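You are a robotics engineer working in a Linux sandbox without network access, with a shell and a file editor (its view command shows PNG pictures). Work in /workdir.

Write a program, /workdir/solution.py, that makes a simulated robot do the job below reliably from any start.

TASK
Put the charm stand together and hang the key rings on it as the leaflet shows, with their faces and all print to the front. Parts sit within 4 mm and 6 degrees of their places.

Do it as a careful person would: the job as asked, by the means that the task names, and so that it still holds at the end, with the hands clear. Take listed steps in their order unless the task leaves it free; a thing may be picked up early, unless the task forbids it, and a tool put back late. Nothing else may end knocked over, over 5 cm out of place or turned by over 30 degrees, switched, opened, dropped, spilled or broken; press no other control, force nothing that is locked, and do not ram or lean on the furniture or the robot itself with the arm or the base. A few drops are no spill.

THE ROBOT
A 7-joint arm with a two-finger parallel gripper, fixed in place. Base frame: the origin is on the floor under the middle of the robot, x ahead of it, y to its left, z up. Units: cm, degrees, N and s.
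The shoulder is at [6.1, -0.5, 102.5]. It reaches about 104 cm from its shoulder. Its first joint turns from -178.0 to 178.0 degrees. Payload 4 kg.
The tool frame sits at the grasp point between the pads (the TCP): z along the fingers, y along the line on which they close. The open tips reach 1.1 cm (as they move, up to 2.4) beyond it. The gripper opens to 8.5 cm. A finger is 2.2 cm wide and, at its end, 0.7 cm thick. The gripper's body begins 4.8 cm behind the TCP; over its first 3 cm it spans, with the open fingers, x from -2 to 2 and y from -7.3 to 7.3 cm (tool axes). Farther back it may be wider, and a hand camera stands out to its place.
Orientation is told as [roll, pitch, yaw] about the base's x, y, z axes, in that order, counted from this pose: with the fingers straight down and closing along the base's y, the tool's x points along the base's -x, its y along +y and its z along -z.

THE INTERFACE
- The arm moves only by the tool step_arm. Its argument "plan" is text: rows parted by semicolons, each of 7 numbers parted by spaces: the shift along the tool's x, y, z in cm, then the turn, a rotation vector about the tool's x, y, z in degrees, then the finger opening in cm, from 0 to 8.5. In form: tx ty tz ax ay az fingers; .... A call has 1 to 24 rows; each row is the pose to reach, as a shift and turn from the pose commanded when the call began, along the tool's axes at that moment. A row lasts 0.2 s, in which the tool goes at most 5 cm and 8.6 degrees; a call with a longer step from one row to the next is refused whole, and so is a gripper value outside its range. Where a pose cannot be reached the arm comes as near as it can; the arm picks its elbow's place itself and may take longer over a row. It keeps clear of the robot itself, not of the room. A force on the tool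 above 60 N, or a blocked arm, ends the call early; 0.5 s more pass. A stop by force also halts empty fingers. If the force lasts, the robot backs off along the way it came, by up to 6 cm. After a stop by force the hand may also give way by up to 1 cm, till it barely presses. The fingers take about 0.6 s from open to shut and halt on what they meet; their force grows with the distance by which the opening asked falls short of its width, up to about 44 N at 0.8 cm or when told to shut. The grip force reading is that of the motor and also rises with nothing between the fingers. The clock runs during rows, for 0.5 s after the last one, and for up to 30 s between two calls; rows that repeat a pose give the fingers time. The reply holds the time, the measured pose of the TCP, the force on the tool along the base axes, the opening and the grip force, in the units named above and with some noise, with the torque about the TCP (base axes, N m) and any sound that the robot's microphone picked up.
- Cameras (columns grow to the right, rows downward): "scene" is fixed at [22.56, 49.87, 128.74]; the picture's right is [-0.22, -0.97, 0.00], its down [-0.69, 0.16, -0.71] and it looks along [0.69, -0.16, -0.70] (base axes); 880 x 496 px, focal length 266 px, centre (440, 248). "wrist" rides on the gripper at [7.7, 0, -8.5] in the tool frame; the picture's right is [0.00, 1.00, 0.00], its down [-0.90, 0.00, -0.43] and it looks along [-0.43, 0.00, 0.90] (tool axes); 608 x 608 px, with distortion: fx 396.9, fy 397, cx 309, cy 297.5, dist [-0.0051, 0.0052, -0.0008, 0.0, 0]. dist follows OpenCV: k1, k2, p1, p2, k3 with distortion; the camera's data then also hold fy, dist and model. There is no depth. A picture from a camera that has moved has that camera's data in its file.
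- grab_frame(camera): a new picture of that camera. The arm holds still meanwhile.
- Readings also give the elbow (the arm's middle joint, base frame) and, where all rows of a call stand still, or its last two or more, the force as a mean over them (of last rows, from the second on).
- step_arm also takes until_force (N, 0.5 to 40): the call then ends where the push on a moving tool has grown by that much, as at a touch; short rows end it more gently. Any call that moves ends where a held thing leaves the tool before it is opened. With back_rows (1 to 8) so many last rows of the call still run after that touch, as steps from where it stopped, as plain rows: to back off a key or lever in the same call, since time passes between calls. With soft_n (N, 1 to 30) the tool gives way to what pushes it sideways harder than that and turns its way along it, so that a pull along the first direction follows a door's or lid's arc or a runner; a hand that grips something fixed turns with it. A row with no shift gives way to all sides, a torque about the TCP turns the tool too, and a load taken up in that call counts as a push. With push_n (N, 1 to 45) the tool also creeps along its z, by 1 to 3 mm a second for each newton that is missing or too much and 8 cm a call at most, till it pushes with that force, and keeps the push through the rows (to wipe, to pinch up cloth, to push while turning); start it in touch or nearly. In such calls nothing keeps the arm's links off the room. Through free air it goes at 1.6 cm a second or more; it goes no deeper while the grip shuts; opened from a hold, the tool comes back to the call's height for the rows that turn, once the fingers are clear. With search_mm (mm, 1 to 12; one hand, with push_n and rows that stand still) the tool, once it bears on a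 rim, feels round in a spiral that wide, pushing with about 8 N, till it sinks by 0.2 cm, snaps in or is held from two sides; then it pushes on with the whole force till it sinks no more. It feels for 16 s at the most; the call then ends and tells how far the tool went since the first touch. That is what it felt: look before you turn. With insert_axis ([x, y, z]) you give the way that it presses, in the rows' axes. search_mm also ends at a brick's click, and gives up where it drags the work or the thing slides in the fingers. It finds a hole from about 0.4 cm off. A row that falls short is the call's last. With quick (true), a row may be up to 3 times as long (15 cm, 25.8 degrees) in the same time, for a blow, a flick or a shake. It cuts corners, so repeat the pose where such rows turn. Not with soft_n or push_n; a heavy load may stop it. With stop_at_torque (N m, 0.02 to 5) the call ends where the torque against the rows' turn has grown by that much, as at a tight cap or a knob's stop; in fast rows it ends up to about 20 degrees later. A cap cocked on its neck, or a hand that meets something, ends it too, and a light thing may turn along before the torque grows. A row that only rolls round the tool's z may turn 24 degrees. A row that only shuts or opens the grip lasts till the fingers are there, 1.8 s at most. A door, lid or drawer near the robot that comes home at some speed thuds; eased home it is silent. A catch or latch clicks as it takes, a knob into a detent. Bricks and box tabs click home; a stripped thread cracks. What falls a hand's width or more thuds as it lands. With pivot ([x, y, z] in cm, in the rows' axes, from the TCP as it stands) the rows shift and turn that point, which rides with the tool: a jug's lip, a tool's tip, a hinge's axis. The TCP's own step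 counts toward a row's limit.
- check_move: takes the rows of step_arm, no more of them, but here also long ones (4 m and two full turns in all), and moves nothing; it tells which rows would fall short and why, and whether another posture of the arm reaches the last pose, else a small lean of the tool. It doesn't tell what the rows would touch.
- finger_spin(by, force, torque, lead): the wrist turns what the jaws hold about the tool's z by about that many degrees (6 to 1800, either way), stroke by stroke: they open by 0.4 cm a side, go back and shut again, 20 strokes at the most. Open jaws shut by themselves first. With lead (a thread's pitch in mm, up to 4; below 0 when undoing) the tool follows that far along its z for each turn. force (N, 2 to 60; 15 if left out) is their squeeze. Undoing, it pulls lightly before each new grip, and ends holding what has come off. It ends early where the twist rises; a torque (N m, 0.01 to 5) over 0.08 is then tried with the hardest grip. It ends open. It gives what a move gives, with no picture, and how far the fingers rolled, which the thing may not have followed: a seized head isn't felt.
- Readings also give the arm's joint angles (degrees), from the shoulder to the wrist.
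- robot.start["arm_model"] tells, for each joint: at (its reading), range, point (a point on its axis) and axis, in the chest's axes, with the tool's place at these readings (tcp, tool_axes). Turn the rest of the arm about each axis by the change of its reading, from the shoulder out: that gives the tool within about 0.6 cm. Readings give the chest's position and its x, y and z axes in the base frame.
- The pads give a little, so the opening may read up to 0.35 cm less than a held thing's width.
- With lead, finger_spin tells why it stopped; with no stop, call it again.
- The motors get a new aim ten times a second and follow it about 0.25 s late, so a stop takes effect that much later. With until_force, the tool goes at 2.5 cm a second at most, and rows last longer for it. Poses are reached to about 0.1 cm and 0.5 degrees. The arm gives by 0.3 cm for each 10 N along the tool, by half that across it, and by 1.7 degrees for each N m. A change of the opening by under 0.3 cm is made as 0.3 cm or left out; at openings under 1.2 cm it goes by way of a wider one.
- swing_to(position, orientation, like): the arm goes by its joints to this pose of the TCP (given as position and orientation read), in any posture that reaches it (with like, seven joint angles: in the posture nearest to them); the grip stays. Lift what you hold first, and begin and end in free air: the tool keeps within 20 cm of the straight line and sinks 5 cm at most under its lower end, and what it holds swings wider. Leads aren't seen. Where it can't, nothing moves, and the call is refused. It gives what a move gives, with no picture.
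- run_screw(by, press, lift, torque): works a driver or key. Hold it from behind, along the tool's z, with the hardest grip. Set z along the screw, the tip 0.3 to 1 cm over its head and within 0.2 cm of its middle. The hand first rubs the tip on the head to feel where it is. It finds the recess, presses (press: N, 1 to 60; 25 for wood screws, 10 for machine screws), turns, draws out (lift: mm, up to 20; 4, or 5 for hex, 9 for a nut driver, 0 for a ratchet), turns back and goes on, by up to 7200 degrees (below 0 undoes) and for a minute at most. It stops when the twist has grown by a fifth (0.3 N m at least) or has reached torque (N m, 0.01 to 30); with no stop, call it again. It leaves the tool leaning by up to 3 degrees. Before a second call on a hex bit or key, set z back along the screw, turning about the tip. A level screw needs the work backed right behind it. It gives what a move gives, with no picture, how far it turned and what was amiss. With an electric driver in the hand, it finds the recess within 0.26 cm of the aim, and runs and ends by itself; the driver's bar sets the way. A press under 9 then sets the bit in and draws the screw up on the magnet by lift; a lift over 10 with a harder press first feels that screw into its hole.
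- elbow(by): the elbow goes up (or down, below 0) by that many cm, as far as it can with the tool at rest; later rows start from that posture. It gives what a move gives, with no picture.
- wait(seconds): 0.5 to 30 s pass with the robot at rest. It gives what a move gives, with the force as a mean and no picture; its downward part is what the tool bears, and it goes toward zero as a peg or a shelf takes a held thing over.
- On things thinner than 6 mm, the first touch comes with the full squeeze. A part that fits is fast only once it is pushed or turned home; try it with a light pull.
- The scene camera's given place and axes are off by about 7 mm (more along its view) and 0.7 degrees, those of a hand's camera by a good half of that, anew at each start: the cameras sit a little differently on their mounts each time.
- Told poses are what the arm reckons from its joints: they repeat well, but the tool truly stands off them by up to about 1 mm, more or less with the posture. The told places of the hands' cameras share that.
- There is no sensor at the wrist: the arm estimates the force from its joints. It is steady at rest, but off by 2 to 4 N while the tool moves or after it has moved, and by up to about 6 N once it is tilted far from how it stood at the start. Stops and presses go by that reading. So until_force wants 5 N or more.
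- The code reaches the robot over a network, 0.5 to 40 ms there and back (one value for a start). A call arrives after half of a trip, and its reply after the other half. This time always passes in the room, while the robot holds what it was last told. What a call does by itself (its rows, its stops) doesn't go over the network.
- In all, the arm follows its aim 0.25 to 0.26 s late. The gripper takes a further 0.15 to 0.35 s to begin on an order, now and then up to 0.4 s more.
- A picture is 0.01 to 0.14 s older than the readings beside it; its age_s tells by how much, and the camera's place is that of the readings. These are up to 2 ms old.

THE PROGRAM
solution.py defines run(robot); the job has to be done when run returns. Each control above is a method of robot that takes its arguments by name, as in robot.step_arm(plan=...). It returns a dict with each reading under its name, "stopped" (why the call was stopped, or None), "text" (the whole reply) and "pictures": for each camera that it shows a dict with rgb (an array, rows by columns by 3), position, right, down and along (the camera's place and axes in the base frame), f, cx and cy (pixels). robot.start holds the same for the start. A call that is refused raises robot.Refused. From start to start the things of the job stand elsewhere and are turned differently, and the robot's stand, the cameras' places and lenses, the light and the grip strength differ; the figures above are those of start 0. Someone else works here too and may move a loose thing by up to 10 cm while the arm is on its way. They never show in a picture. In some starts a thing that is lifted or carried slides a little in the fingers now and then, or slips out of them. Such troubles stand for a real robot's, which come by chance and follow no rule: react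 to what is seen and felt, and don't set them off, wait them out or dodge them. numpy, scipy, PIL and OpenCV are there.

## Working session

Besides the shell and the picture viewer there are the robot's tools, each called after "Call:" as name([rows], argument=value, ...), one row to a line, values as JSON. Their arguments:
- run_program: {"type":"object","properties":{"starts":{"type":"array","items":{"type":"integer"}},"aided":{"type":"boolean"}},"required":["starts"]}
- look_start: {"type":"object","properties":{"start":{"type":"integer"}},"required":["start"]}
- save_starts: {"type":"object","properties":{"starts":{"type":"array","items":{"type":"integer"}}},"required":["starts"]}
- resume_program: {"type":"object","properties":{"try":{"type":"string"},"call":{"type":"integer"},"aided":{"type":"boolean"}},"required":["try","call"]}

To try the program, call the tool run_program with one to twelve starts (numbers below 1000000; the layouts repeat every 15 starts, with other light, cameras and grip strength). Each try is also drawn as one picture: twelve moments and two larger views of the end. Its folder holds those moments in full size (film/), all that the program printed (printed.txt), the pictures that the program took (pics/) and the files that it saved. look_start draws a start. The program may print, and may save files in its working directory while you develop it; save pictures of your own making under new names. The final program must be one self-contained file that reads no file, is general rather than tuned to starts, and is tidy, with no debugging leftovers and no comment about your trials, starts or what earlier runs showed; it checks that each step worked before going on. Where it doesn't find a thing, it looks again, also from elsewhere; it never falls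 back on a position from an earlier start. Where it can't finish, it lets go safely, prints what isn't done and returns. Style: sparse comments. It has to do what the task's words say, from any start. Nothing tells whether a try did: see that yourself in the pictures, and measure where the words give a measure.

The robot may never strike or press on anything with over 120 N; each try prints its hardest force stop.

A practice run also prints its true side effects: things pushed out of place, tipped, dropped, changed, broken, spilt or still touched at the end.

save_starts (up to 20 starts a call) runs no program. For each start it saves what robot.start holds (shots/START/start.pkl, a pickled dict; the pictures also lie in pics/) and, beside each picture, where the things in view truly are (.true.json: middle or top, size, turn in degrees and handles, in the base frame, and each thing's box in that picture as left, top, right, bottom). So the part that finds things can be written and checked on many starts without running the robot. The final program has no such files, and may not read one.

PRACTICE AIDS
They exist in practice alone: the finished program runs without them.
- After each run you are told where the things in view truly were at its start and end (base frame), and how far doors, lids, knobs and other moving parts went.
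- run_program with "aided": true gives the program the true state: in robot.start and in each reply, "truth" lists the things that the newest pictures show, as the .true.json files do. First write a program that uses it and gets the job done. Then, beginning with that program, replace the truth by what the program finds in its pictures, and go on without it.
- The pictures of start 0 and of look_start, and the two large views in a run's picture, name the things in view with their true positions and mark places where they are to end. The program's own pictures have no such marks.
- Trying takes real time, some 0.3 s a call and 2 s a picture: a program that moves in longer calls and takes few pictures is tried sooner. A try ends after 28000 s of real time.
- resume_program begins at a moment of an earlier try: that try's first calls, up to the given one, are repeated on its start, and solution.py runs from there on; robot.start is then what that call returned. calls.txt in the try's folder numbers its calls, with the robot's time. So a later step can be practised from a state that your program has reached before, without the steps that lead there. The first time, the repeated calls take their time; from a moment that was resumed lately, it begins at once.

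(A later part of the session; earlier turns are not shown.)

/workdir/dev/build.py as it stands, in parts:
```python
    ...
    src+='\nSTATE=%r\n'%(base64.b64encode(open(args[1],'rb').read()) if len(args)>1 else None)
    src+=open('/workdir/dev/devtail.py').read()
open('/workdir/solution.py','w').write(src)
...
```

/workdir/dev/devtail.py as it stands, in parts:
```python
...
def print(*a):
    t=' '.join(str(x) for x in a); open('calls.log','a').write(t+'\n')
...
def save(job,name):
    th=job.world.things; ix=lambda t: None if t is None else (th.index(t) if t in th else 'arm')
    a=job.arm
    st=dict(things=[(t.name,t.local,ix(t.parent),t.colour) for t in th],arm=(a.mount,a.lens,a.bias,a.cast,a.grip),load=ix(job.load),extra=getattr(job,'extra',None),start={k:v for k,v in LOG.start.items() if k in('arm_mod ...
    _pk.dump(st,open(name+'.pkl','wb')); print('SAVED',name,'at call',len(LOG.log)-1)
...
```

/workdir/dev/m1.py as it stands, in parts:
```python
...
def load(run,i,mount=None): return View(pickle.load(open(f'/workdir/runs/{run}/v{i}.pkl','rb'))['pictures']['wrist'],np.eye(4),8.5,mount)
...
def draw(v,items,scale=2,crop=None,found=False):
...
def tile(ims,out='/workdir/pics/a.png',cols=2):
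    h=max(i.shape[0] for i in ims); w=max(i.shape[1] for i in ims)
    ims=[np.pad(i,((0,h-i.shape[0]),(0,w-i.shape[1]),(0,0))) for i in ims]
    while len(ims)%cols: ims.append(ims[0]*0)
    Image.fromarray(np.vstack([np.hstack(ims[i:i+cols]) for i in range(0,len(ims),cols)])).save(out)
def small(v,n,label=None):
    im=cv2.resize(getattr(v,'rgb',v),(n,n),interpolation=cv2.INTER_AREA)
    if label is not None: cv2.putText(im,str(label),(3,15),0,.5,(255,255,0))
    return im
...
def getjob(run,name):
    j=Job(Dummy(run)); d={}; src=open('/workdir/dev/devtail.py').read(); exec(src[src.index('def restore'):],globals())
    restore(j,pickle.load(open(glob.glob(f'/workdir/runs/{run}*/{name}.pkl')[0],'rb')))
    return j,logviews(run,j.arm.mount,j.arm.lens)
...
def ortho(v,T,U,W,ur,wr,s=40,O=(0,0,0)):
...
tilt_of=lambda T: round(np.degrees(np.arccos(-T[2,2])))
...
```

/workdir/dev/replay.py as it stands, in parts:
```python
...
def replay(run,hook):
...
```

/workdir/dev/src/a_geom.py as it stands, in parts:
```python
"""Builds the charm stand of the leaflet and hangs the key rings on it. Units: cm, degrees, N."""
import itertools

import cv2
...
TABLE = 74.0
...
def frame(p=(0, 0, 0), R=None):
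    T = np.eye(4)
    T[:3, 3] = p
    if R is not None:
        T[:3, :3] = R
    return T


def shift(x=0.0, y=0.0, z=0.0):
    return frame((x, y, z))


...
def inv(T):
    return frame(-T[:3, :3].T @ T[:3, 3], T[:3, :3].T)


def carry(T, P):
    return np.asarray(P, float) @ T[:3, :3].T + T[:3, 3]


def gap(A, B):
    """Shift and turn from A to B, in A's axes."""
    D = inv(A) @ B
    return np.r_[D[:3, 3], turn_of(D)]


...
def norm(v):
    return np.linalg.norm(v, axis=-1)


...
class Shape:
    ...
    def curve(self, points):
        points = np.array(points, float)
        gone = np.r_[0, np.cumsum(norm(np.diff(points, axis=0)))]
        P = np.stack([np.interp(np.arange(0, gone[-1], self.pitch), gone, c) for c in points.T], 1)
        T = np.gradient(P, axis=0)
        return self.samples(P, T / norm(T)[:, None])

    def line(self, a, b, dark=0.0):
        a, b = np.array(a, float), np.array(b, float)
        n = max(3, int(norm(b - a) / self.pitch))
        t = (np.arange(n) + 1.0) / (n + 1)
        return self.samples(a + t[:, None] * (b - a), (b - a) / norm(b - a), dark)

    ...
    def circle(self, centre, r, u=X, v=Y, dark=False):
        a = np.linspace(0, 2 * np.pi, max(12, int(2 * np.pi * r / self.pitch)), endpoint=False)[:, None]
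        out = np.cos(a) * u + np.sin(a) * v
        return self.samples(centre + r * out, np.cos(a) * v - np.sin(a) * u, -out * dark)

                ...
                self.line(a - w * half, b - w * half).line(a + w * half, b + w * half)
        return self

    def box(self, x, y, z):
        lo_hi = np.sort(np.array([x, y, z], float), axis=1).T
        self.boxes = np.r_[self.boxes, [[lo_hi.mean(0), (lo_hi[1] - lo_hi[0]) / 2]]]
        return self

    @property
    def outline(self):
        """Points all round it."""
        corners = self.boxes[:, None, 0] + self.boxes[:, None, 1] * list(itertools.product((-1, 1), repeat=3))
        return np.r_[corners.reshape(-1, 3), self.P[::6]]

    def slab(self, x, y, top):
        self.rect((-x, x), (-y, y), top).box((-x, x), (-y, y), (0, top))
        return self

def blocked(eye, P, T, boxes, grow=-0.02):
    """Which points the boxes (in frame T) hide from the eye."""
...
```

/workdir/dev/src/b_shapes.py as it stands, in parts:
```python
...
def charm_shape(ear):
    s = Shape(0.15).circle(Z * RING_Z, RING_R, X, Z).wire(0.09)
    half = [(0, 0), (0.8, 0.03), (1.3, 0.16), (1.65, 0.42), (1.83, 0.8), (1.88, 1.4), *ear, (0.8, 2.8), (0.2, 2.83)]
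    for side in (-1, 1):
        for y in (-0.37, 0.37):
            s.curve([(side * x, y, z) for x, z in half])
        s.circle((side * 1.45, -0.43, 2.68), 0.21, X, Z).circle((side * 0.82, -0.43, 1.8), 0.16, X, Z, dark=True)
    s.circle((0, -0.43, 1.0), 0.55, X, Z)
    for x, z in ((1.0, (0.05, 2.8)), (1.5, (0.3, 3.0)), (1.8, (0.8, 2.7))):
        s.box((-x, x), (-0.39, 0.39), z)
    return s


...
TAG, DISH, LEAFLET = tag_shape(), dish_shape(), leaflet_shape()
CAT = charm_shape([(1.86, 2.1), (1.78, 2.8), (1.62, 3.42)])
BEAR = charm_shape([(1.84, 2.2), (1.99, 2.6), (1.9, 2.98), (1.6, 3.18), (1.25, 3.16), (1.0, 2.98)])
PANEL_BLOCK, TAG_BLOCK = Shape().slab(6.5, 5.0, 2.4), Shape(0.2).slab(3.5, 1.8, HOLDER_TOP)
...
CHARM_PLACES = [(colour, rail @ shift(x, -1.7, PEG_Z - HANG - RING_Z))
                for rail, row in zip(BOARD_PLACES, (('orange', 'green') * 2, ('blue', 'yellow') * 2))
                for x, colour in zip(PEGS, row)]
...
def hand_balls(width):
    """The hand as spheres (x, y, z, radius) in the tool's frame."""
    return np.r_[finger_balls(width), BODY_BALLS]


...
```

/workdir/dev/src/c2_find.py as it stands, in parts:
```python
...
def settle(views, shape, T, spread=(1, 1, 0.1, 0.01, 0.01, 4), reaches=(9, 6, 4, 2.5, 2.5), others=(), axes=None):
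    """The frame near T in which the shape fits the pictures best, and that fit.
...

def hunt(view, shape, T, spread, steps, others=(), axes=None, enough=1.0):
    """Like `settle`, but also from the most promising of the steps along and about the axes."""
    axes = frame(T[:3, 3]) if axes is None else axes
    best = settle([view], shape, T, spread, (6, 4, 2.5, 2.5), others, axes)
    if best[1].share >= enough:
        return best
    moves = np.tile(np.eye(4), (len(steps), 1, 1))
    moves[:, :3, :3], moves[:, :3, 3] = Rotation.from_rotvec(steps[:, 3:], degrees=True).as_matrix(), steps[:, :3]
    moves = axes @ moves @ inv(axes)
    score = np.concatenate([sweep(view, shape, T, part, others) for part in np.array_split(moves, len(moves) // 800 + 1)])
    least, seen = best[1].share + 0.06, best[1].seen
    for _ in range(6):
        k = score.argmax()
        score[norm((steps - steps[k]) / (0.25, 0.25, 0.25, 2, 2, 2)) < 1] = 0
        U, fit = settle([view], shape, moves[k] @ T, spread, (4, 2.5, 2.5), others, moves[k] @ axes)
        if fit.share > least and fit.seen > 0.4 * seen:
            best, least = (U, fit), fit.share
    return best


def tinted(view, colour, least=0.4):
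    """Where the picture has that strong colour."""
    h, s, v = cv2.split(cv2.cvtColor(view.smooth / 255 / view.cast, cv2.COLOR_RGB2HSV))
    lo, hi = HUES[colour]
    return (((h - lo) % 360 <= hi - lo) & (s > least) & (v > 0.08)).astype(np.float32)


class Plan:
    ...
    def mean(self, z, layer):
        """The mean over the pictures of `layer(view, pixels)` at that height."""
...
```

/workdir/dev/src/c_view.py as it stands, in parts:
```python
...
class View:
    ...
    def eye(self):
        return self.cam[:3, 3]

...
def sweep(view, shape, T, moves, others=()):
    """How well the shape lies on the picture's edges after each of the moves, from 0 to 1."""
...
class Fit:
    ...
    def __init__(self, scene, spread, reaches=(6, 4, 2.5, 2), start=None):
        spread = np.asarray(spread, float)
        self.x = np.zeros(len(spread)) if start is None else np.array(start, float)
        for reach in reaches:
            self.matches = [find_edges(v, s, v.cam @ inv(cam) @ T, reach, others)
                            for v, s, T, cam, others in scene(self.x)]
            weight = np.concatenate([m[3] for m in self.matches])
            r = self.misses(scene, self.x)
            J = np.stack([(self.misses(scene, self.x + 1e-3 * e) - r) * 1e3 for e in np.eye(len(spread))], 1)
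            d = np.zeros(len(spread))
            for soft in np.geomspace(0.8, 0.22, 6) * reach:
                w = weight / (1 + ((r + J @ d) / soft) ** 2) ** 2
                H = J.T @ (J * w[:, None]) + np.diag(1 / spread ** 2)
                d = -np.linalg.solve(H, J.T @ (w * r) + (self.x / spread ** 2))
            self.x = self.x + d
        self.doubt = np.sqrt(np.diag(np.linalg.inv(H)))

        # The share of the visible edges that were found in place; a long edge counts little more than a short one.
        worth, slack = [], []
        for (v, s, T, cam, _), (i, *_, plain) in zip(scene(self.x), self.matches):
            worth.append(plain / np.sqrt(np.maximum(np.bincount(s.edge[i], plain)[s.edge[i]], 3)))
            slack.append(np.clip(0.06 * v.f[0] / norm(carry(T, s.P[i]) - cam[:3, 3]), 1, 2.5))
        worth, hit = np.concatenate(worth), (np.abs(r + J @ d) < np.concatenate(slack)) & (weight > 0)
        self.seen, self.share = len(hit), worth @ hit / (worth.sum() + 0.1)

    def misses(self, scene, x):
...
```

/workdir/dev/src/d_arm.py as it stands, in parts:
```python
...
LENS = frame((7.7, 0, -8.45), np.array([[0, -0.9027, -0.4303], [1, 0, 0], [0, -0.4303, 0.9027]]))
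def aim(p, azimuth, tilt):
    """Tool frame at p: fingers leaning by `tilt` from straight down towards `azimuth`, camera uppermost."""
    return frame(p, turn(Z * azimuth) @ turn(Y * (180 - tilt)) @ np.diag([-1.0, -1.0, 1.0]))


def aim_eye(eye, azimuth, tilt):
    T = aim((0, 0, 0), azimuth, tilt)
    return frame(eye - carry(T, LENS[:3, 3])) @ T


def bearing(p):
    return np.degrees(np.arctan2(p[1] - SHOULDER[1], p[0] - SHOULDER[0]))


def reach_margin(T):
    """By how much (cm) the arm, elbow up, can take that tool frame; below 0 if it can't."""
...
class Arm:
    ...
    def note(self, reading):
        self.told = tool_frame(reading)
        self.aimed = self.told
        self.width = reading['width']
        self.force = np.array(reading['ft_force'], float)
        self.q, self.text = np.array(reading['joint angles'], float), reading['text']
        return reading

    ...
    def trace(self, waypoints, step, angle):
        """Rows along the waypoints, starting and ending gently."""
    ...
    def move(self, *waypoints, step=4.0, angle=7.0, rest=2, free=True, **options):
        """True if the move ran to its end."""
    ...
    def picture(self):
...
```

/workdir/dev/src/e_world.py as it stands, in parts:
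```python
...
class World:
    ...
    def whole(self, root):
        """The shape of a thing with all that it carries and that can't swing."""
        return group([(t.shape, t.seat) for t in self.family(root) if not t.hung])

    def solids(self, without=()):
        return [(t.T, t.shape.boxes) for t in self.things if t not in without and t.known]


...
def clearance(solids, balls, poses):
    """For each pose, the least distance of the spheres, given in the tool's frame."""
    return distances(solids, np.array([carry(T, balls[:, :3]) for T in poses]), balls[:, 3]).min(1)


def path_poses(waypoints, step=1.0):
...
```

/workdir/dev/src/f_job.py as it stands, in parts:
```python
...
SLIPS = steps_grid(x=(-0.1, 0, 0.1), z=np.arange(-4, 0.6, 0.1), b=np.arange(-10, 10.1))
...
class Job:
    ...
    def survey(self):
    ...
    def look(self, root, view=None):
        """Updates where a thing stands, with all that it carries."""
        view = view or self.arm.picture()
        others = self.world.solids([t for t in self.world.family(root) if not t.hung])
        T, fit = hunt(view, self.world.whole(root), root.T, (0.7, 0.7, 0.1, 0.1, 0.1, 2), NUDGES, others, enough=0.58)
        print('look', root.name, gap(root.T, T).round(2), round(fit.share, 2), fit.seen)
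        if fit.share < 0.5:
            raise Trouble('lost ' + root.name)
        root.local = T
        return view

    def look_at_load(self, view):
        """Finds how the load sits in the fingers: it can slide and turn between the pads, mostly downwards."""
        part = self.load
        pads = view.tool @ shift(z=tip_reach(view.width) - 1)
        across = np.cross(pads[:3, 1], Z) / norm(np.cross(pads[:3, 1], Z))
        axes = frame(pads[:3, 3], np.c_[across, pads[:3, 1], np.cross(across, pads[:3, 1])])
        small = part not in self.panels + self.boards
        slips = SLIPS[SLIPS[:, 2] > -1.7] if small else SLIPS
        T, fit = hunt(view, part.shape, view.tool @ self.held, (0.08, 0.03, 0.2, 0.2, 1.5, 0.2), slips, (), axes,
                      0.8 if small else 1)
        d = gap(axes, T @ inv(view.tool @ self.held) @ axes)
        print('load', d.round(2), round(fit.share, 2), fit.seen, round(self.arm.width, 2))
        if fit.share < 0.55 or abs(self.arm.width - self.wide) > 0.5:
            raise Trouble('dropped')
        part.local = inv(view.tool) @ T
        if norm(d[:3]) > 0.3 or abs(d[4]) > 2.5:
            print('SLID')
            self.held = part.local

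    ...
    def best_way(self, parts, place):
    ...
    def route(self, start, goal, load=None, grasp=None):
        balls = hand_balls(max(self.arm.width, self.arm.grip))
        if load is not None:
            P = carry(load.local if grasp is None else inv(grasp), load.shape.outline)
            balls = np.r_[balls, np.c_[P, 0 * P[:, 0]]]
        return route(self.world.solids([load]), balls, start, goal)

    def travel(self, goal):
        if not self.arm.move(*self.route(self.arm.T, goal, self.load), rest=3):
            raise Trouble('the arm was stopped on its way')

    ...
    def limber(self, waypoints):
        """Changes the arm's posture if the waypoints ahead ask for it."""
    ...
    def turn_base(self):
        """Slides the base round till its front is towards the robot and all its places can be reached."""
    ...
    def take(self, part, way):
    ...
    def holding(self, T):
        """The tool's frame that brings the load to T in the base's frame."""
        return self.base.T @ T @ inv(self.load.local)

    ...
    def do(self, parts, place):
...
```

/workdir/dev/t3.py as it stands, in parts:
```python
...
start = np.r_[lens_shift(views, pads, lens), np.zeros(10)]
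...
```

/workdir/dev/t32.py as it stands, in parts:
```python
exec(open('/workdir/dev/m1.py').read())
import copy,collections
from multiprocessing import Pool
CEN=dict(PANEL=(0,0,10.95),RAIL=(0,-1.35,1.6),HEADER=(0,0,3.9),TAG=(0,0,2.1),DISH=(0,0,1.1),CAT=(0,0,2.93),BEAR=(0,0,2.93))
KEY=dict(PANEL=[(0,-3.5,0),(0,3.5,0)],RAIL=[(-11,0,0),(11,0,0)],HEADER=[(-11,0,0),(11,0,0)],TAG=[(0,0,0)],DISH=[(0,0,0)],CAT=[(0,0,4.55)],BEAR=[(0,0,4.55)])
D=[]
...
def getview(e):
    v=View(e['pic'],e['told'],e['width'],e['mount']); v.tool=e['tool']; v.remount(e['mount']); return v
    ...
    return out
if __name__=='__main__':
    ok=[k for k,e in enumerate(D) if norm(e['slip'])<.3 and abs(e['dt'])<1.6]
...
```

View /workdir/pics/a.png

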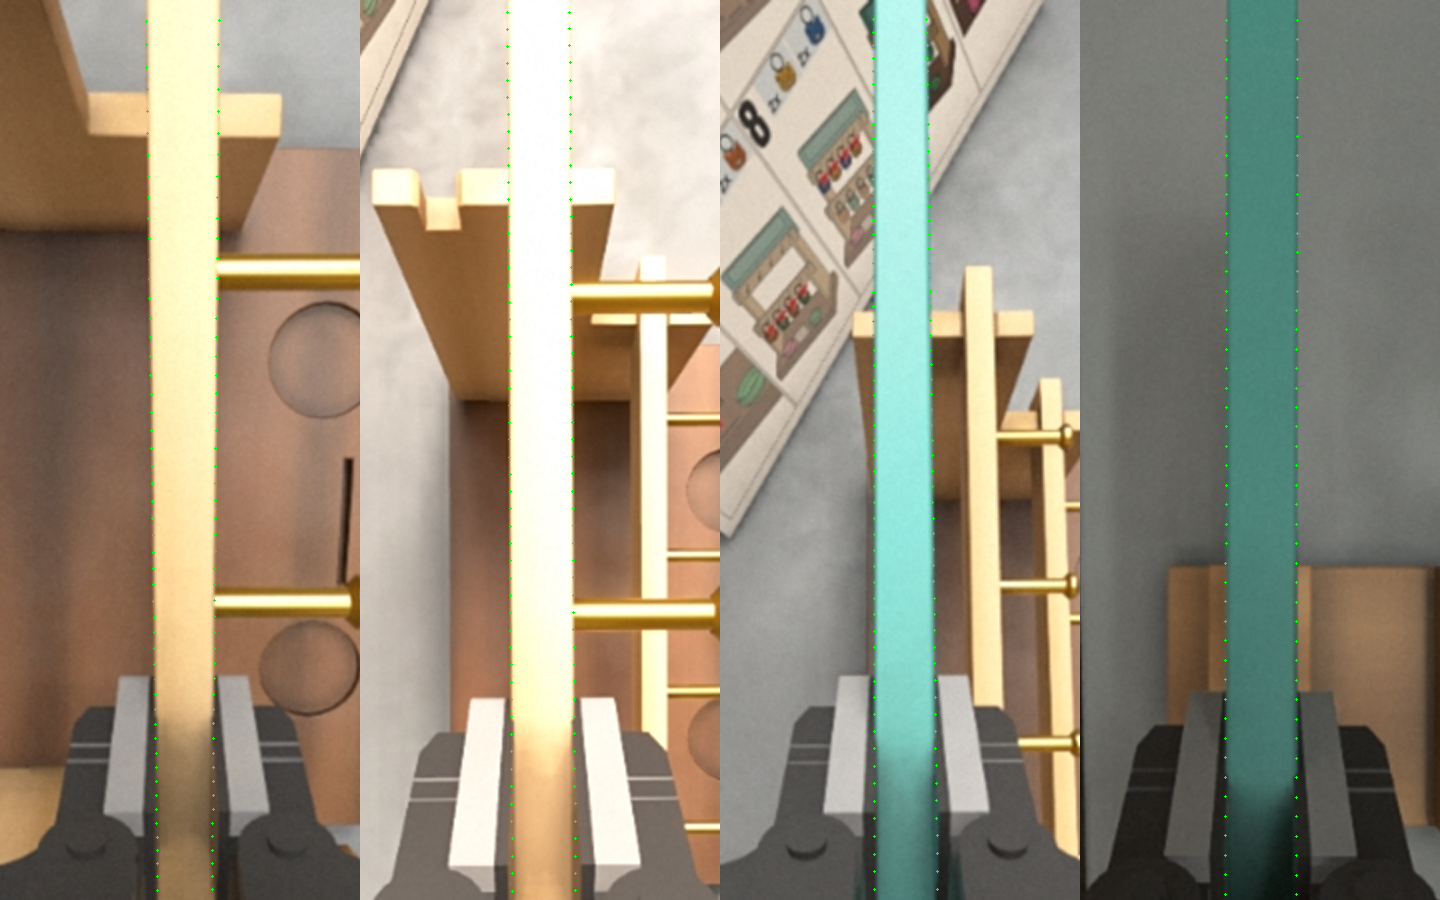

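```bash
cd /workdir && python3 - <<'E'
p='dev/src/c_view.py'; s=open(p).read()
s=s.replace('''        worth, hit = np.concatenate(worth), (np.abs(r + J @ d) < np.concatenate(slack)) & (weight > 0)
        self.seen, self.share = len(hit), worth @ hit / (worth.sum() + 0.1)
''','''        worth = np.concatenate(worth)
        worth, miss = worth * (weight > 0) / (worth.sum() + 0.1), np.abs(r + J @ d) / np.concatenate(slack)
        self.seen, self.share, self.snugness = len(miss), worth @ (miss < 1), worth @ (1 / (1 + 4 * miss ** 2))
''')
open(p,'w').write(s)
E
cat > dev/t32b.py <<'E'
def mk(pz,pr,nb,sz=.2,sr=1.5,unmask=True,key='snugness',reach=(4,2.5,2.5)):
  def f(view,name,T,axes):
    shape=globals()[name]
    if unmask: view=copy.copy(view); view.hand=view.hand*0+1e4
    steps=SLIPS if name=='PANEL' else SLIPS[(SLIPS[:, 2] > -1.7)]
    if name in('RAIL','HEADER','TAG'): steps=steps[np.abs(steps[:,4])<=4]
    moves = np.tile(np.eye(4), (len(steps), 1, 1))
    moves[:, :3, :3], moves[:, :3, 3] = Rotation.from_rotvec(steps[:, 3:], degrees=True).as_matrix(), steps[:, :3]
    moves = axes @ moves @ inv(axes)
    score = np.concatenate([sweep(view, shape, T, part) for part in np.array_split(moves, len(moves) // 800 + 1)])
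    starts=[np.eye(4)]
    for _ in range(nb):
        k = score.argmax(); score[norm((steps - steps[k]) / (0.25, 0.25, 0.25, 2, 2, 2)) < 1] = 0; starts.append(moves[k])
    out=[]
    for m in starts:
        U, fit = settle([view], shape, m @ T, (0.08, 0.03, sz, 0.2, sr, 0.2), reach, (), m @ axes)
        d=gap(axes,U@inv(T)@axes)
        out.append((getattr(fit,key)-pz*(abs(d[2])+3*abs(d[0])+2*max(d[2],0))-pr*abs(d[4]),U,fit))
    return max(out,key=lambda o:o[0])[1:]
  return f
a=mk(.03,.004,8); b=mk(.03,.004,8,unmask=False); c=mk(.05,.008,8,sz=.4); d=mk(.03,.004,8,key='share')
E
export OMP_NUM_THREADS=1 OPENBLAS_NUM_THREADS=1; python3 dev/t32.py a b c d
```

```text
384 349 267
a 40
  PANEL  n=46 null: z90 0.10 max 0.17 xy90 0.16 max 0.23 sh 0.91 | slid: z90 0.09 max 0.18 n>.4 0 xy90 0.17 max 0.29 sh 0.82
  RAIL   n=48 null: z90 0.41 max 0.63 xy90 0.05 max 0.11 sh 0.82 | slid: z90 0.61 max 0.73 n>.4 15 xy90 0.11 max 0.15 sh 0.82
  HEADER n=22 null: z90 0.75 max 1.15 xy90 0.27 max 0.34 sh 0.93 | slid: z90 0.66 max 0.91 n>.4 11 xy90 0.24 max 0.33 sh 0.91
  TAG    n=22 null: z90 0.16 max 0.22 xy90 0.12 max 0.17 sh 0.79 | slid: z90 0.16 max 0.20 n>.4 0 xy90 0.12 max 0.17 sh 0.79
  DISH   n=45 null: z90 0.06 max 0.07 xy90 0.07 max 0.13 sh 0.82 | slid: z90 0.06 max 0.09 n>.4 0 xy90 0.09 max 0.17 sh 0.81
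  CAT    n=47 null: z90 0.34 max 0.60 xy90 0.10 max 0.13 sh 0.74 | slid: z90 0.73 max 1.01 n>.4 26 xy90 0.17 max 0.20 sh 0.75
  BEAR   n=37 null: z90 0.15 max 0.33 xy90 0.08 max 0.18 sh 0.83 | slid: z90 0.23 max 0.54 n>.4 1 xy90 0.13 max 0.27 sh 0.84
b 34
  PANEL  n=46 null: z90 0.11 max 0.21 xy90 0.10 max 0.18 sh 0.88 | slid: z90 0.13 max 0.26 n>.4 0 xy90 0.17 max 0.36 sh 0.87
  RAIL   n=48 null: z90 0.41 max 0.59 xy90 0.11 max 0.16 sh 0.96 | slid: z90 0.63 max 0.95 n>.4 15 xy90 0.16 max 0.21 sh 0.93
  HEADER n=22 null: z90 0.64 max 0.92 xy90 0.24 max 0.29 sh 0.98 | slid: z90 0.78 max 1.23 n>.4 12 xy90 0.26 max 0.43 sh 0.90
  TAG    n=22 null: z90 0.16 max 0.42 xy90 0.15 max 0.29 sh 0.79 | slid: z90 0.48 max 0.75 n>.4 3 xy90 0.14 max 0.17 sh 0.79
  DISH   n=45 null: z90 0.07 max 0.08 xy90 0.08 max 0.18 sh 0.85 | slid: z90 0.08 max 0.11 n>.4 0 xy90 0.13 max 0.19 sh 0.86
  CAT    n=47 null: z90 0.28 max 0.39 xy90 0.07 max 0.14 sh 0.80 | slid: z90 0.83 max 1.05 n>.4 20 xy90 0.15 max 0.25 sh 0.81
  BEAR   n=37 null: z90 0.18 max 0.35 xy90 0.09 max 0.18 sh 0.83 | slid: z90 0.45 max 1.17 n>.4 5 xy90 0.16 max 0.21 sh 0.85
c 44
  PANEL  n=46 null: z90 0.10 max 0.16 xy90 0.10 max 0.23 sh 0.82 | slid: z90 0.10 max 0.17 n>.4 0 xy90 0.16 max 0.30 sh 0.82
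  RAIL   n=48 null: z90 0.40 max 0.57 xy90 0.06 max 0.17 sh 0.82 | slid: z90 0.42 max 0.92 n>.4 6 xy90 0.05 max 0.16 sh 0.81
  HEADER n=22 null: z90 0.54 max 0.92 xy90 0.24 max 0.35 sh 0.93 | slid: z90 0.54 max 0.59 n>.4 6 xy90 0.15 max 0.26 sh 0.89
  TAG    n=22 null: z90 0.16 max 0.22 xy90 0.12 max 0.17 sh 0.79 | slid: z90 0.16 max 0.20 n>.4 0 xy90 0.12 max 0.17 sh 0.79
  DISH   n=45 null: z90 0.06 max 0.08 xy90 0.06 max 0.11 sh 0.81 | slid: z90 0.08 max 0.11 n>.4 0 xy90 0.10 max 0.14 sh 0.81
  CAT    n=47 null: z90 0.19 max 0.50 xy90 0.09 max 0.14 sh 0.73 | slid: z90 0.73 max 1.01 n>.4 25 xy90 0.15 max 0.18 sh 0.76
  BEAR   n=37 null: z90 0.12 max 0.27 xy90 0.08 max 0.18 sh 0.81 | slid: z90 0.24 max 0.96 n>.4 2 xy90 0.14 max 0.19 sh 0.84
d 42
  PANEL  n=46 null: z90 0.10 max 0.25 xy90 0.15 max 0.23 sh 0.92 | slid: z90 0.10 max 0.29 n>.4 0 xy90 0.21 max 0.36 sh 0.90
  RAIL   n=48 null: z90 0.48 max 0.87 xy90 0.12 max 0.17 sh 0.82 | slid: z90 0.64 max 0.86 n>.4 15 xy90 0.10 max 0.15 sh 0.82
  HEADER n=22 null: z90 0.49 max 0.80 xy90 0.18 max 0.27 sh 0.92 | slid: z90 0.66 max 0.71 n>.4 11 xy90 0.20 max 0.25 sh 0.91
  TAG    n=22 null: z90 0.15 max 0.18 xy90 0.15 max 0.17 sh 0.79 | slid: z90 0.17 max 0.52 n>.4 1 xy90 0.17 max 0.20 sh 0.85
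  DISH   n=45 null: z90 0.06 max 0.08 xy90 0.07 max 0.17 sh 0.82 | slid: z90 0.08 max 0.16 n>.4 0 xy90 0.13 max 0.18 sh 0.82
  CAT    n=47 null: z90 0.40 max 0.88 xy90 0.08 max 0.17 sh 0.75 | slid: z90 0.77 max 1.02 n>.4 22 xy90 0.19 max 0.30 sh 0.78
  BEAR   n=37 null: z90 0.17 max 0.65 xy90 0.07 max 0.09 sh 0.84 | slid: z90 0.29 max 0.87 n>.4 3 xy90 0.12 max 0.16 sh 0.86
```

```bash
cd /workdir && cat > dev/t33.py <<'E'
src=open('/workdir/dev/t32.py').read(); exec(src[:src.index("if __name__")])
use,R=pickle.load(open('/workdir/dev/data/res_c.pkl','rb'))
rows=[(tilt_of(inv(D[k]['held'])),round(r[3],2),k) for k,r in zip(use,R) if D[k]['shape']=='CAT']
for t in sorted({r[0] for r in rows}): print(t,[r[1] for r in rows if r[0]==t])
ims=[]
for t in (56,45,28,20):
    ks=[r[2] for r in sorted(rows,key=lambda r:-r[1]) if abs(r[0]-t)<2]
    if not ks: continue
    e=D[ks[0]]; v=getview(e); v.hand=v.hand*0+1e4
    im=draw(v,[(CAT,e['tool']@e['held'])],3); ims.append(im[880:1280,630:1230])
tile(ims,cols=2)
E
python3 dev/t33.py
```

```text
14 [np.float64(0.12), np.float64(0.76), np.float64(0.18), np.float64(0.59), np.float64(0.5)]
20 [np.float64(0.77), np.float64(0.36), np.float64(0.48)]
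24 [np.float64(0.34), np.float64(0.68), np.float64(0.49)]
28 [np.float64(0.48), np.float64(0.44), np.float64(0.51), np.float64(0.34), np.float64(0.23), np.float64(0.37), np.float64(0.61), np.float64(0.41), np.float64(0.48), np.float64(1.01)]
36 [np.float64(0.73), np.float64(0.43), np.float64(0.32), np.float64(0.57), np.float64(0.52)]
42 [np.float64(0.87)]
45 [np.float64(0.25), np.float64(0.73), np.float64(0.57), np.float64(0.41), np.float64(0.55), np.float64(0.6)]
56 [np.float64(0.08), np.float64(0.03), np.float64(0.16), np.float64(0.14), np.float64(0.11), np.float64(0.13), np.float64(0.13), np.float64(0.08), np.float64(0.2), np.float64(0.06), np.float64(0.2), np.float64(0.46), np.float64(0.33), np.float64(0.04)]
```

View /workdir/pics/a.png

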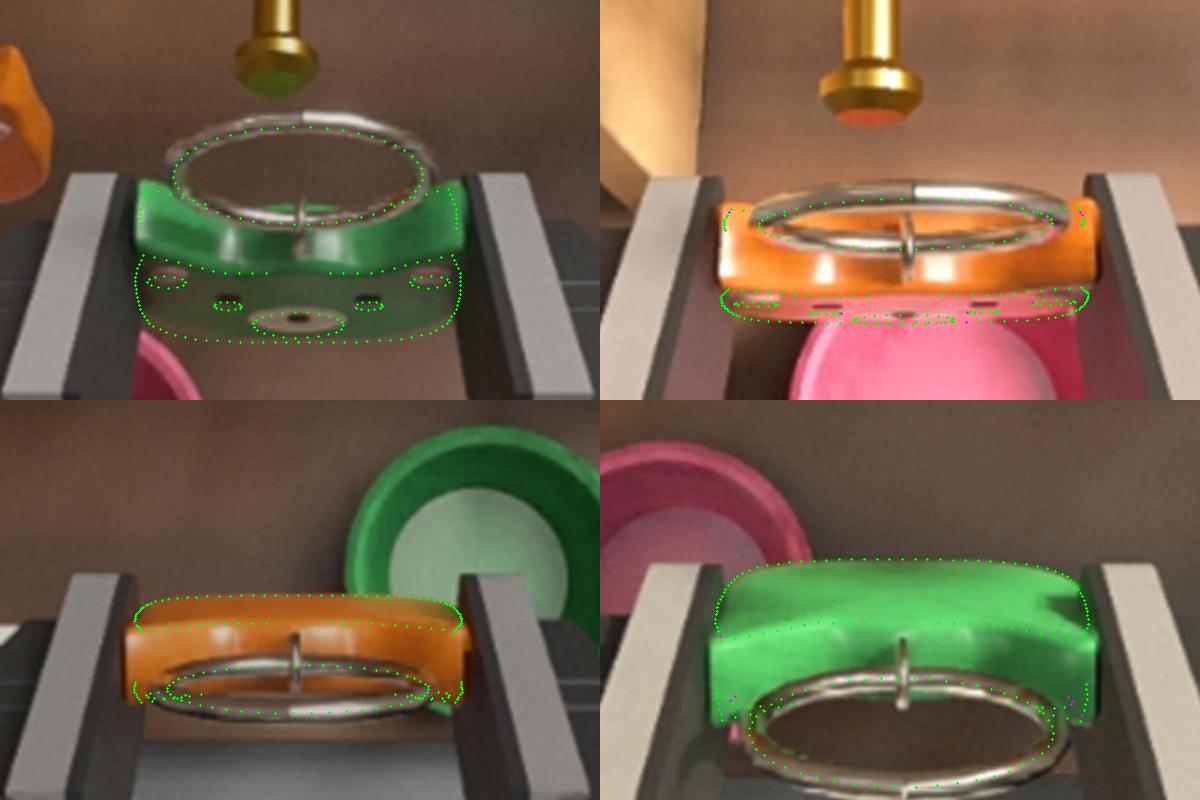

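```bash
cd /workdir && cat > dev/t30.py <<'E'
exec(open('/workdir/dev/m1.py').read())
j,V=getjob('022_start112','end'); ks=sorted(V); v=V[ks[-1]]
ims=[]
for idx in (2,6):
    c=min(j.charms,key=lambda c:norm(c.local[:3,3]-CHARM_PLACES[idx][1][:3,3]))
    T,fit=settle([v],c.shape,c.T,(0.3,0.3,0.1,2,2,5)); print(fit.share)
    im=ortho(v,T,X,Z,(-2.6,2.6),(-.5,6.3),80,(0,-.39,0))
    for p in c.shape.P[c.shape.P[:,1]<-.3]: cv2.circle(im,(int((p[0]+2.6)*80),int((6.3-p[2])*80)),1,(255,255,255),-1)
    ims.append(im)
ims.append(small(v,544))
tile(ims,cols=3)
E
python3 dev/t30.py
```

```text
0.9037506792950287
0.8293244892442819
```

View /workdir/pics/a.png

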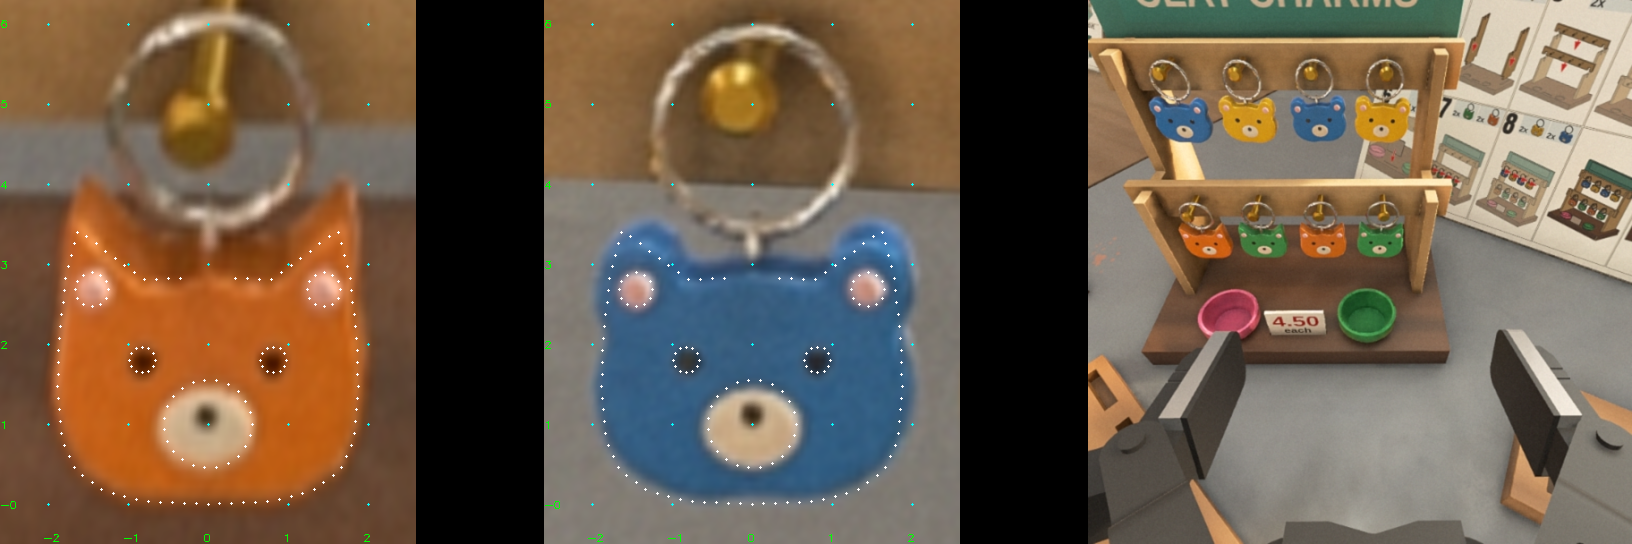

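```bash
cd /workdir && python3 - <<'E'
p='dev/src/b_shapes.py'; s=open(p).read()
s=s.replace("half = [(0, 0), (0.8, 0.03), (1.3, 0.16), (1.65, 0.42), (1.83, 0.8), (1.88, 1.4), *ear, (0.8, 2.8), (0.2, 2.83)]","half = [(0, 0), (0.8, 0.03), (1.3, 0.16), (1.68, 0.42), (1.87, 0.8), (1.92, 1.4), *ear, (0.8, 2.78), (0.2, 2.83)]")
s=s.replace("""        for y in (-0.37, 0.37):
            s.curve([(side * x, y, z) for x, z in half])
        s.circle((side * 1.45, -0.43, 2.68), 0.21, X, Z).circle((side * 0.82, -0.43, 1.8), 0.16, X, Z, dark=True)
    s.circle((0, -0.43, 1.0), 0.55, X, Z)
    for x, z in ((1.0, (0.05, 2.8)), (1.5, (0.3, 3.0)), (1.8, (0.8, 2.7))):
        s.box((-x, x), (-0.39, 0.39), z)""","""        for y in (-0.38, 0.38):
            s.curve([(side * x, y, z) for x, z in half])
        s.line((side * ear[1][0], -0.38, ear[1][1]), (side * ear[1][0], 0.38, ear[1][1]))
        s.circle((side * 1.45, -0.39, 2.68), 0.21, X, Z).circle((side * 0.82, -0.39, 1.8), 0.16, X, Z, dark=True)
    s.circle((0, -0.39, 1.0), 0.52, 1.18 * X, Z)
    for x, z in ((1.0, (0.05, 2.78)), (1.5, (0.3, 2.78)), (1.85, (0.8, 2.7))):
        s.box((-x, x), (-0.39, 0.39), z)""")
s=s.replace("CAT = charm_shape([(1.86, 2.1), (1.78, 2.8), (1.62, 3.42)])","CAT = charm_shape([(1.9, 2.1), (1.83, 2.9), (1.68, 3.42)])")
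s=s.replace("BEAR = charm_shape([(1.84, 2.2), (1.99, 2.6),","BEAR = charm_shape([(1.87, 2.2), (2.0, 2.65),")
open(p,'w').write(s)
E
cat >> dev/t32b.py <<'E'
e=mk(.03,.006,8,sz=.4); f=mk(.02,.006,12,sz=.4,reach=(6,4,2.5,2.5))
E
sed -i 's/^e=mk/e1=mk/; s/; f=mk/; f1=mk/' dev/t32b.py; export OMP_NUM_THREADS=1 OPENBLAS_NUM_THREADS=1; python3 dev/t32.py c e1 f1 | grep -v "DISH\|TAG"
```

```text
384 349 267
c 44
  PANEL  n=46 null: z90 0.10 max 0.16 xy90 0.10 max 0.23 sh 0.82 | slid: z90 0.10 max 0.17 n>.4 0 xy90 0.16 max 0.30 sh 0.82
  RAIL   n=48 null: z90 0.40 max 0.57 xy90 0.06 max 0.17 sh 0.82 | slid: z90 0.42 max 0.92 n>.4 6 xy90 0.05 max 0.16 sh 0.81
  HEADER n=22 null: z90 0.54 max 0.92 xy90 0.24 max 0.35 sh 0.93 | slid: z90 0.54 max 0.59 n>.4 6 xy90 0.15 max 0.26 sh 0.89
  CAT    n=47 null: z90 0.14 max 0.38 xy90 0.07 max 0.12 sh 0.79 | slid: z90 0.29 max 1.12 n>.4 3 xy90 0.11 max 0.25 sh 0.80
  BEAR   n=37 null: z90 0.22 max 0.31 xy90 0.05 max 0.08 sh 0.83 | slid: z90 0.24 max 0.32 n>.4 0 xy90 0.08 max 0.19 sh 0.80
e1 43
  PANEL  n=46 null: z90 0.10 max 0.17 xy90 0.14 max 0.23 sh 0.83 | slid: z90 0.11 max 0.17 n>.4 0 xy90 0.17 max 0.32 sh 0.82
  RAIL   n=48 null: z90 0.43 max 0.57 xy90 0.10 max 0.20 sh 0.82 | slid: z90 0.47 max 0.77 n>.4 9 xy90 0.10 max 0.22 sh 0.81
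  HEADER n=22 null: z90 0.65 max 0.92 xy90 0.28 max 0.35 sh 0.93 | slid: z90 0.56 max 0.59 n>.4 10 xy90 0.16 max 0.26 sh 0.89
  CAT    n=47 null: z90 0.18 max 0.38 xy90 0.07 max 0.13 sh 0.79 | slid: z90 0.22 max 0.46 n>.4 2 xy90 0.11 max 0.15 sh 0.80
  BEAR   n=37 null: z90 0.22 max 0.37 xy90 0.05 max 0.08 sh 0.82 | slid: z90 0.24 max 0.53 n>.4 1 xy90 0.07 max 0.19 sh 0.84
f1 65
  PANEL  n=46 null: z90 0.10 max 0.17 xy90 0.16 max 0.30 sh 0.84 | slid: z90 0.11 max 0.15 n>.4 0 xy90 0.16 max 0.28 sh 0.88
  RAIL   n=48 null: z90 0.48 max 0.58 xy90 0.11 max 0.17 sh 0.82 | slid: z90 0.50 max 0.77 n>.4 9 xy90 0.13 max 0.21 sh 0.84
  HEADER n=22 null: z90 0.62 max 1.17 xy90 0.25 max 0.29 sh 0.92 | slid: z90 0.68 max 1.18 n>.4 9 xy90 0.26 max 0.40 sh 0.92
  CAT    n=47 null: z90 0.16 max 0.25 xy90 0.08 max 0.13 sh 0.79 | slid: z90 0.21 max 0.33 n>.4 0 xy90 0.10 max 0.13 sh 0.78
  BEAR   n=37 null: z90 0.27 max 0.34 xy90 0.06 max 0.08 sh 0.85 | slid: z90 0.27 max 0.35 n>.4 0 xy90 0.07 max 0.19 sh 0.84
```

```bash
cd /workdir
python3 - <<'E'
p='dev/src/c2_find.py'; s=open(p).read()
a=s.index('def hunt('); b=s.index('def tinted(')
s=s[:a]+'''def hunt(views, shape, T, spread, steps, others=(), axes=None, enough=1.0):
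    """Like `settle`, but also from the most promising of the steps along and about the axes."""
    axes = frame(T[:3, 3]) if axes is None else axes
    found = [settle(views, shape, T, spread, (6, 4, 2.5, 2.5), others, axes)]
    if found[0][1].share >= enough:
        return found[0]
    moves = np.tile(np.eye(4), (len(steps), 1, 1))
    moves[:, :3, :3], moves[:, :3, 3] = Rotation.from_rotvec(steps[:, 3:], degrees=True).as_matrix(), steps[:, :3]
    moves = axes @ moves @ inv(axes)
    score = np.concatenate([sum(sweep(v, shape, T, part, others) for v in views)
                            for part in np.array_split(moves, len(moves) // 800 + 1)])
    for _ in range(min(10, len(steps))):
        k = score.argmax()
        score[norm((steps - steps[k]) / (0.25, 0.25, 0.25, 2, 2, 2)) < 1] = 0
        found.append(settle(views, shape, moves[k] @ T, spread, (6, 4, 2.5, 2.5), others, moves[k] @ axes))

    def worth(U, fit):
        toll = np.abs(gap(axes, U @ inv(T) @ axes)) @ (0.06, 0.06, 0.025, 0.006, 0.006, 0.006)
        return fit.snugness * (fit.seen > 0.4 * found[0][1].seen) - toll

    return max(found, key=lambda f: worth(*f))


'''+s[b:]
open(p,'w').write(s)

p='dev/src/c_view.py'; s=open(p).read()
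s=s.replace('''    @property
    def cam(self):''','''    def unmasked(self):
        """The picture for looking at what is between the pads, which they don't hide."""
        view = copy.copy(self)
        view.hand = np.full_like(self.hand, 1e4)
        return view

    @property
    def cam(self):''')
open(p,'w').write(s)
p='dev/src/a_geom.py'; s=open(p).read()
s=s.replace("import itertools\n","import copy\nimport itertools\n"); open(p,'w').write(s)

p='dev/src/f_job.py'; s=open(p).read()
s=s.replace("hunt(view, self.world.whole(root)","hunt([view], self.world.whole(root)")
a=s.index("        small = part not in"); b=s.index("        d = gap(axes, T @ inv(view.tool")
s=s[:a]+'''        if part in self.boards:
            T, fit = settle([view], part.shape, view.tool @ self.held, (0.08, 0.03, 0.15, 0.2, 0.4, 0.2), axes=axes)
        else:
            slips = SLIPS if part in self.panels else SLIPS[SLIPS[:, 2] > -1.7]
            T, fit = hunt([view.unmasked()], part.shape, view.tool @ self.held, (0.08, 0.03, 0.4, 0.2, 1.5, 0.2), slips, (), axes)
'''+s[b:]
open(p,'w').write(s)
open('dev/x8.py','w').write('''def spots(j,p):
    out=[]
    for az,tilt,d in itertools.product(range(-75,76,25),(10,25,40,55),(30,24)):
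        T=aim((0,0,0),bearing(p)+az,tilt+25); eye=p-d*carry(T,LENS[:3,:3]@(0,-.2,.98))
        T=aim_eye(eye,bearing(p)+az,tilt+25)
        if reach_margin(T)>1 and clearance(j.world.solids(),hand_balls(8.5),[T])[0]>3:
            P=p+np.array([(x,y,1) for x in(-5,0,5) for y in(-5,0,5)])
            seen=1-np.any([blocked(eye,P,U,b) for U,b in j.world.solids()],0).mean()
            out.append([seen-abs(az)/500-tilt/300,(eye-p)/d,T])
    ch=[]
    for _ in range(3):
        ch.append(max(out,key=lambda o:o[0]+min([.5]+[norm(o[1]-c[1]) for c in ch])))
    return [c[2] for c in ch]
def run(robot):
    j=Job(robot); j.survey(); rng=np.random.default_rng(int(abs(robot.start['position'][0]*100)+abs(j.base.T[0,3]*10))); big=MODE(j)
    j.turn_base()
    for k,(parts,place) in enumerate(j.steps()):
        if k<5 and not big: j.do(parts,place); continue
        if k>=5 and big: break
        try:
            merit,part,way=j.best_way([p for p in parts if p.parent is not j.base and p.known],place)
            taking,setting=way.taking(part.T),way.setting(j.base.T)
            j.limber([*taking,*j.route(taking[-1],setting[0],part,way.grasp),*setting])
            j.take(part,way)
            poses=path_poses([j.arm.T,*j.route(j.arm.T,j.holding(way.path[0]),part),j.holding(way.path[1])],2)
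            n=max(2,int(len(poses)*rng.uniform(0,1))); poses=j.arm.trace(poses[1:n],4,7)[:18]
            plan='; '.join(' '.join('%.3f'%v for v in (*gap(j.arm.aimed@j.arm.bias,T),0 if i<len(poses)-3 else way.width+1.5)) for i,T in enumerate(poses+poses[-1:]*3))
            j.arm.note(robot.step_arm(plan=plan)); j.arm.grip=8.5
            p=carry(part.T,part.shape.outline.mean(0))*(1,1,0)+Z*(TABLE+1); print('DROP',part.name,part.T[:3,3].round(1))
            j.load=None; part.parent=part.local=None
            j.arm.move(j.arm.T@shift(z=-6))
            for T in spots(j,p): j.travel(T); j.arm.picture()
            j.extra=(j.world.things.index(part),p); save(j,f'd{k}')
        except Trouble as e:
            print('TROUBLE',e)
            if j.load: return
''')
open('dev/x8s.py','w').write(open('dev/x8.py').read()+"MODE=lambda j:False\n")
open('dev/x8b.py','w').write(open('dev/x8.py').read()+"MODE=lambda j:True\n")
p='dev/devtail.py'; s=open(p).read()
s=s.replace("    a.mount,a.lens","    for c in job.charms: c.shape=BEAR if c.colour in('yellow','blue') else CAT\n    a.mount,a.lens"); open(p,'w').write(s)
E
python3 dev/build.py dev/x8s.py
```

```text
(no output)
```

Call:
run_program(starts=[120,126], aided=true)

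```text
start 120: the program crashed; ended at 148 s after 63 calls; force stops 0; side effects: none; picture: runs/023_start120/film.png
truly, at the start (base frame, cm): slotted stand base middle [64.3, 31.9, 75.2], turned -32.0 degrees; stepped side panel middle [84.2, 20.0, 85.4], turned -74.0 degrees; stepped side panel middle [86.2, 12.7, 85.4], turned -74.0 degrees; peg rail middle [43.1, 41.3, 76.1], turned 41.0 degrees; peg rail middle [39.1, 45.9, 76.1], turned 41.0 degrees; header sign middle [34.3, 51.4, 78.4], turned 41.0 degrees; price tag middle [69.1, 5.0, 76.5], turned -45.0 degrees; pink clay dish middle [73.6, -7.9, 75.1], turned -110.0 degrees; green clay dish middle [67.1, -2.8, 75.1], turned 66.0 degrees; orange cat key ring middle [44.4, 19.2, 77.3], turned -44.0 degrees; green cat key ring middle [57.7, 6.2, 77.3], turned -44.0 degrees; orange cat key ring middle [48.9, 14.9, 77.3], turned -44.0 degrees; green cat key ring middle [53.3, 10.6, 77.3], turned -44.0 degrees; blue bear key ring middle [53.1, 19.2, 77.3], turned -44.0 degrees; yellow bear key ring middle [57.5, 14.9, 77.3], turned -44.0 degrees; blue bear key ring middle [61.9, 10.5, 77.3], turned -44.0 degrees
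truly, at the end (base frame, cm): slotted stand base middle [64.5, 32.1, 75.2], turned -32.0 degrees; stepped side panel middle [56.6, 40.5, 85.4], turned -31.0 degrees; stepped side panel middle [75.6, 28.8, 85.4], turned -32.0 degrees; peg rail middle [43.1, 41.3, 76.1], turned 41.0 degrees; peg rail middle [36.5, 48.8, 76.8], turned 41.0 degrees; header sign middle [34.3, 51.4, 78.4], turned 41.0 degrees; price tag middle [69.1, 5.0, 76.5], turned -45.0 degrees; pink clay dish middle [73.6, -7.9, 75.1], turned -110.0 degrees; green clay dish middle [67.1, -2.8, 75.1], turned 66.0 degrees; orange cat key ring middle [44.4, 19.2, 77.3], turned -44.0 degrees; green cat key ring middle [57.7, 6.2, 77.3], turned -44.0 degrees; orange cat key ring middle [48.9, 14.9, 77.3], turned -44.0 degrees; green cat key ring middle [53.3, 10.6, 77.3], turned -44.0 degrees; blue bear key ring middle [53.1, 19.2, 77.3], turned -44.0 degrees; yellow bear key ring middle [57.5, 14.9, 77.3], turned -44.0 degrees; blue bear key ring middle [61.9, 10.5, 77.3], turned -44.0 degrees
Traceback (most recent call last):
  File "solution.py", line 1628, in run
    try: _run(LOG)
         ~~~~^^^^^
  File "solution.py", line 1586, in run
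    if k<5 and not big: j.do(parts,place); continue
                        ~~~~^^^^^^^^^^^^^
  File "solution.py", line 1532, in do
    self.take(part, way)
    ~~~~~~~~~^^^^^^^^^^^
  File "solution.py", line 1453, in take
    self.look_at_load(arm.picture())
    ~~~~~~~~~~~~~~~~~^^^^^^^^^^^^^^^
  File "solution.py", line 1318, in look_at_load
    raise Trouble('dropped')
<run_path>.Trouble: dropped

start 126: the program crashed; ended at 318 s after 141 calls; force stops 0; side effects: none; picture: runs/023_start126/film.png
truly, at the start (base frame, cm): slotted stand base middle [70.3, 33.5, 75.2], turned 53.0 degrees; stepped side panel middle [83.2, 15.2, 85.4], turned -57.0 degrees; stepped side panel middle [87.4, 8.8, 85.4], turned -57.0 degrees; peg rail middle [41.4, 36.5, 76.1], turned 31.0 degrees; peg rail middle [38.3, 41.7, 76.1], turned 31.0 degrees; header sign middle [34.6, 48.0, 78.4], turned 31.0 degrees; price tag middle [72.2, 9.2, 76.5], turned -22.0 degrees; pink clay dish middle [78.0, -12.5, 75.1], turned -81.0 degrees; green clay dish middle [69.6, -4.1, 75.1], turned 40.0 degrees; orange cat key ring middle [44.2, 25.3, 77.3], turned -61.0 degrees; green cat key ring middle [53.2, 9.0, 77.3], turned -61.0 degrees; orange cat key ring middle [47.2, 19.8, 77.3], turned -61.0 degrees; green cat key ring middle [50.2, 14.4, 77.3], turned -61.0 degrees; blue bear key ring middle [52.4, 22.7, 77.3], turned -61.0 degrees; yellow bear key ring middle [55.4, 17.3, 77.3], turned -61.0 degrees; blue bear key ring middle [58.4, 11.9, 77.3], turned -61.0 degrees
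truly, at the end (base frame, cm): slotted stand base middle [69.6, 33.8, 75.2], turned -12.0 degrees; stepped side panel middle [59.2, 39.0, 85.4], turned -12.0 degrees; stepped side panel middle [81.1, 34.4, 85.4], turned -12.0 degrees; peg rail middle [70.1, 36.4, 95.2], turned -12.0 degrees; peg rail middle [69.3, 32.5, 86.4], turned -12.0 degrees; header sign middle [70.9, 40.2, 97.5], turned -12.0 degrees; price tag middle [72.2, 9.2, 76.5], turned -22.0 degrees; pink clay dish middle [61.1, 25.0, 76.1], turned -28.0 degrees; green clay dish middle [69.6, -7.2, 75.1], turned 44.0 degrees; orange cat key ring middle [44.2, 25.3, 77.3], turned -61.0 degrees; green cat key ring middle [53.2, 9.0, 77.3], turned -61.0 degrees; orange cat key ring middle [47.2, 19.8, 77.3], turned -61.0 degrees; green cat key ring middle [50.2, 14.4, 77.3], turned -61.0 degrees; blue bear key ring middle [52.4, 22.7, 77.3], turned -61.0 degrees; yellow bear key ring middle [55.4, 17.3, 77.3], turned -61.0 degrees; blue bear key ring middle [58.4, 11.9, 77.3], turned -61.0 degrees
Traceback (most recent call last):
  File "solution.py", line 1628, in run
    try: _run(LOG)
         ~~~~^^^^^
  File "solution.py", line 1591, in run
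    j.limber([*taking,*j.route(taking[-1],setting[0],part,way.grasp),*setting])
    ~~~~~~~~^^^^^^^^^^^^^^^^^^^^^^^^^^^^^^^^^^^^^^^^^^^^^^^^^^^^^^^^^^^^^^^^^^^
  File "solution.py", line 1390, in limber
    arm.swing(home, postures[np.argmax(eases)])
    ~~~~~~~~~^^^^^^^^^^^^^^^^^^^^^^^^^^^^^^^^^^
  File "solution.py", line 863, in swing
    self.note(self.robot.swing_to(position=T[:3, 3].tolist(), orientation=orientation, like=posture.tolist()))
              ~~~~~~~~~~~~~~~~~~~^^^^^^^^^^^^^^^^^^^^^^^^^^^^^^^^^^^^^^^^^^^^^^^^^^^^^^^^^^^^^^^^^^^^^^^^^^^^
  File "solution.py", line 1618, in g
    r=f(**k); s.log.append((n,k,r))
Refused: it found no way there; nothing moved
```

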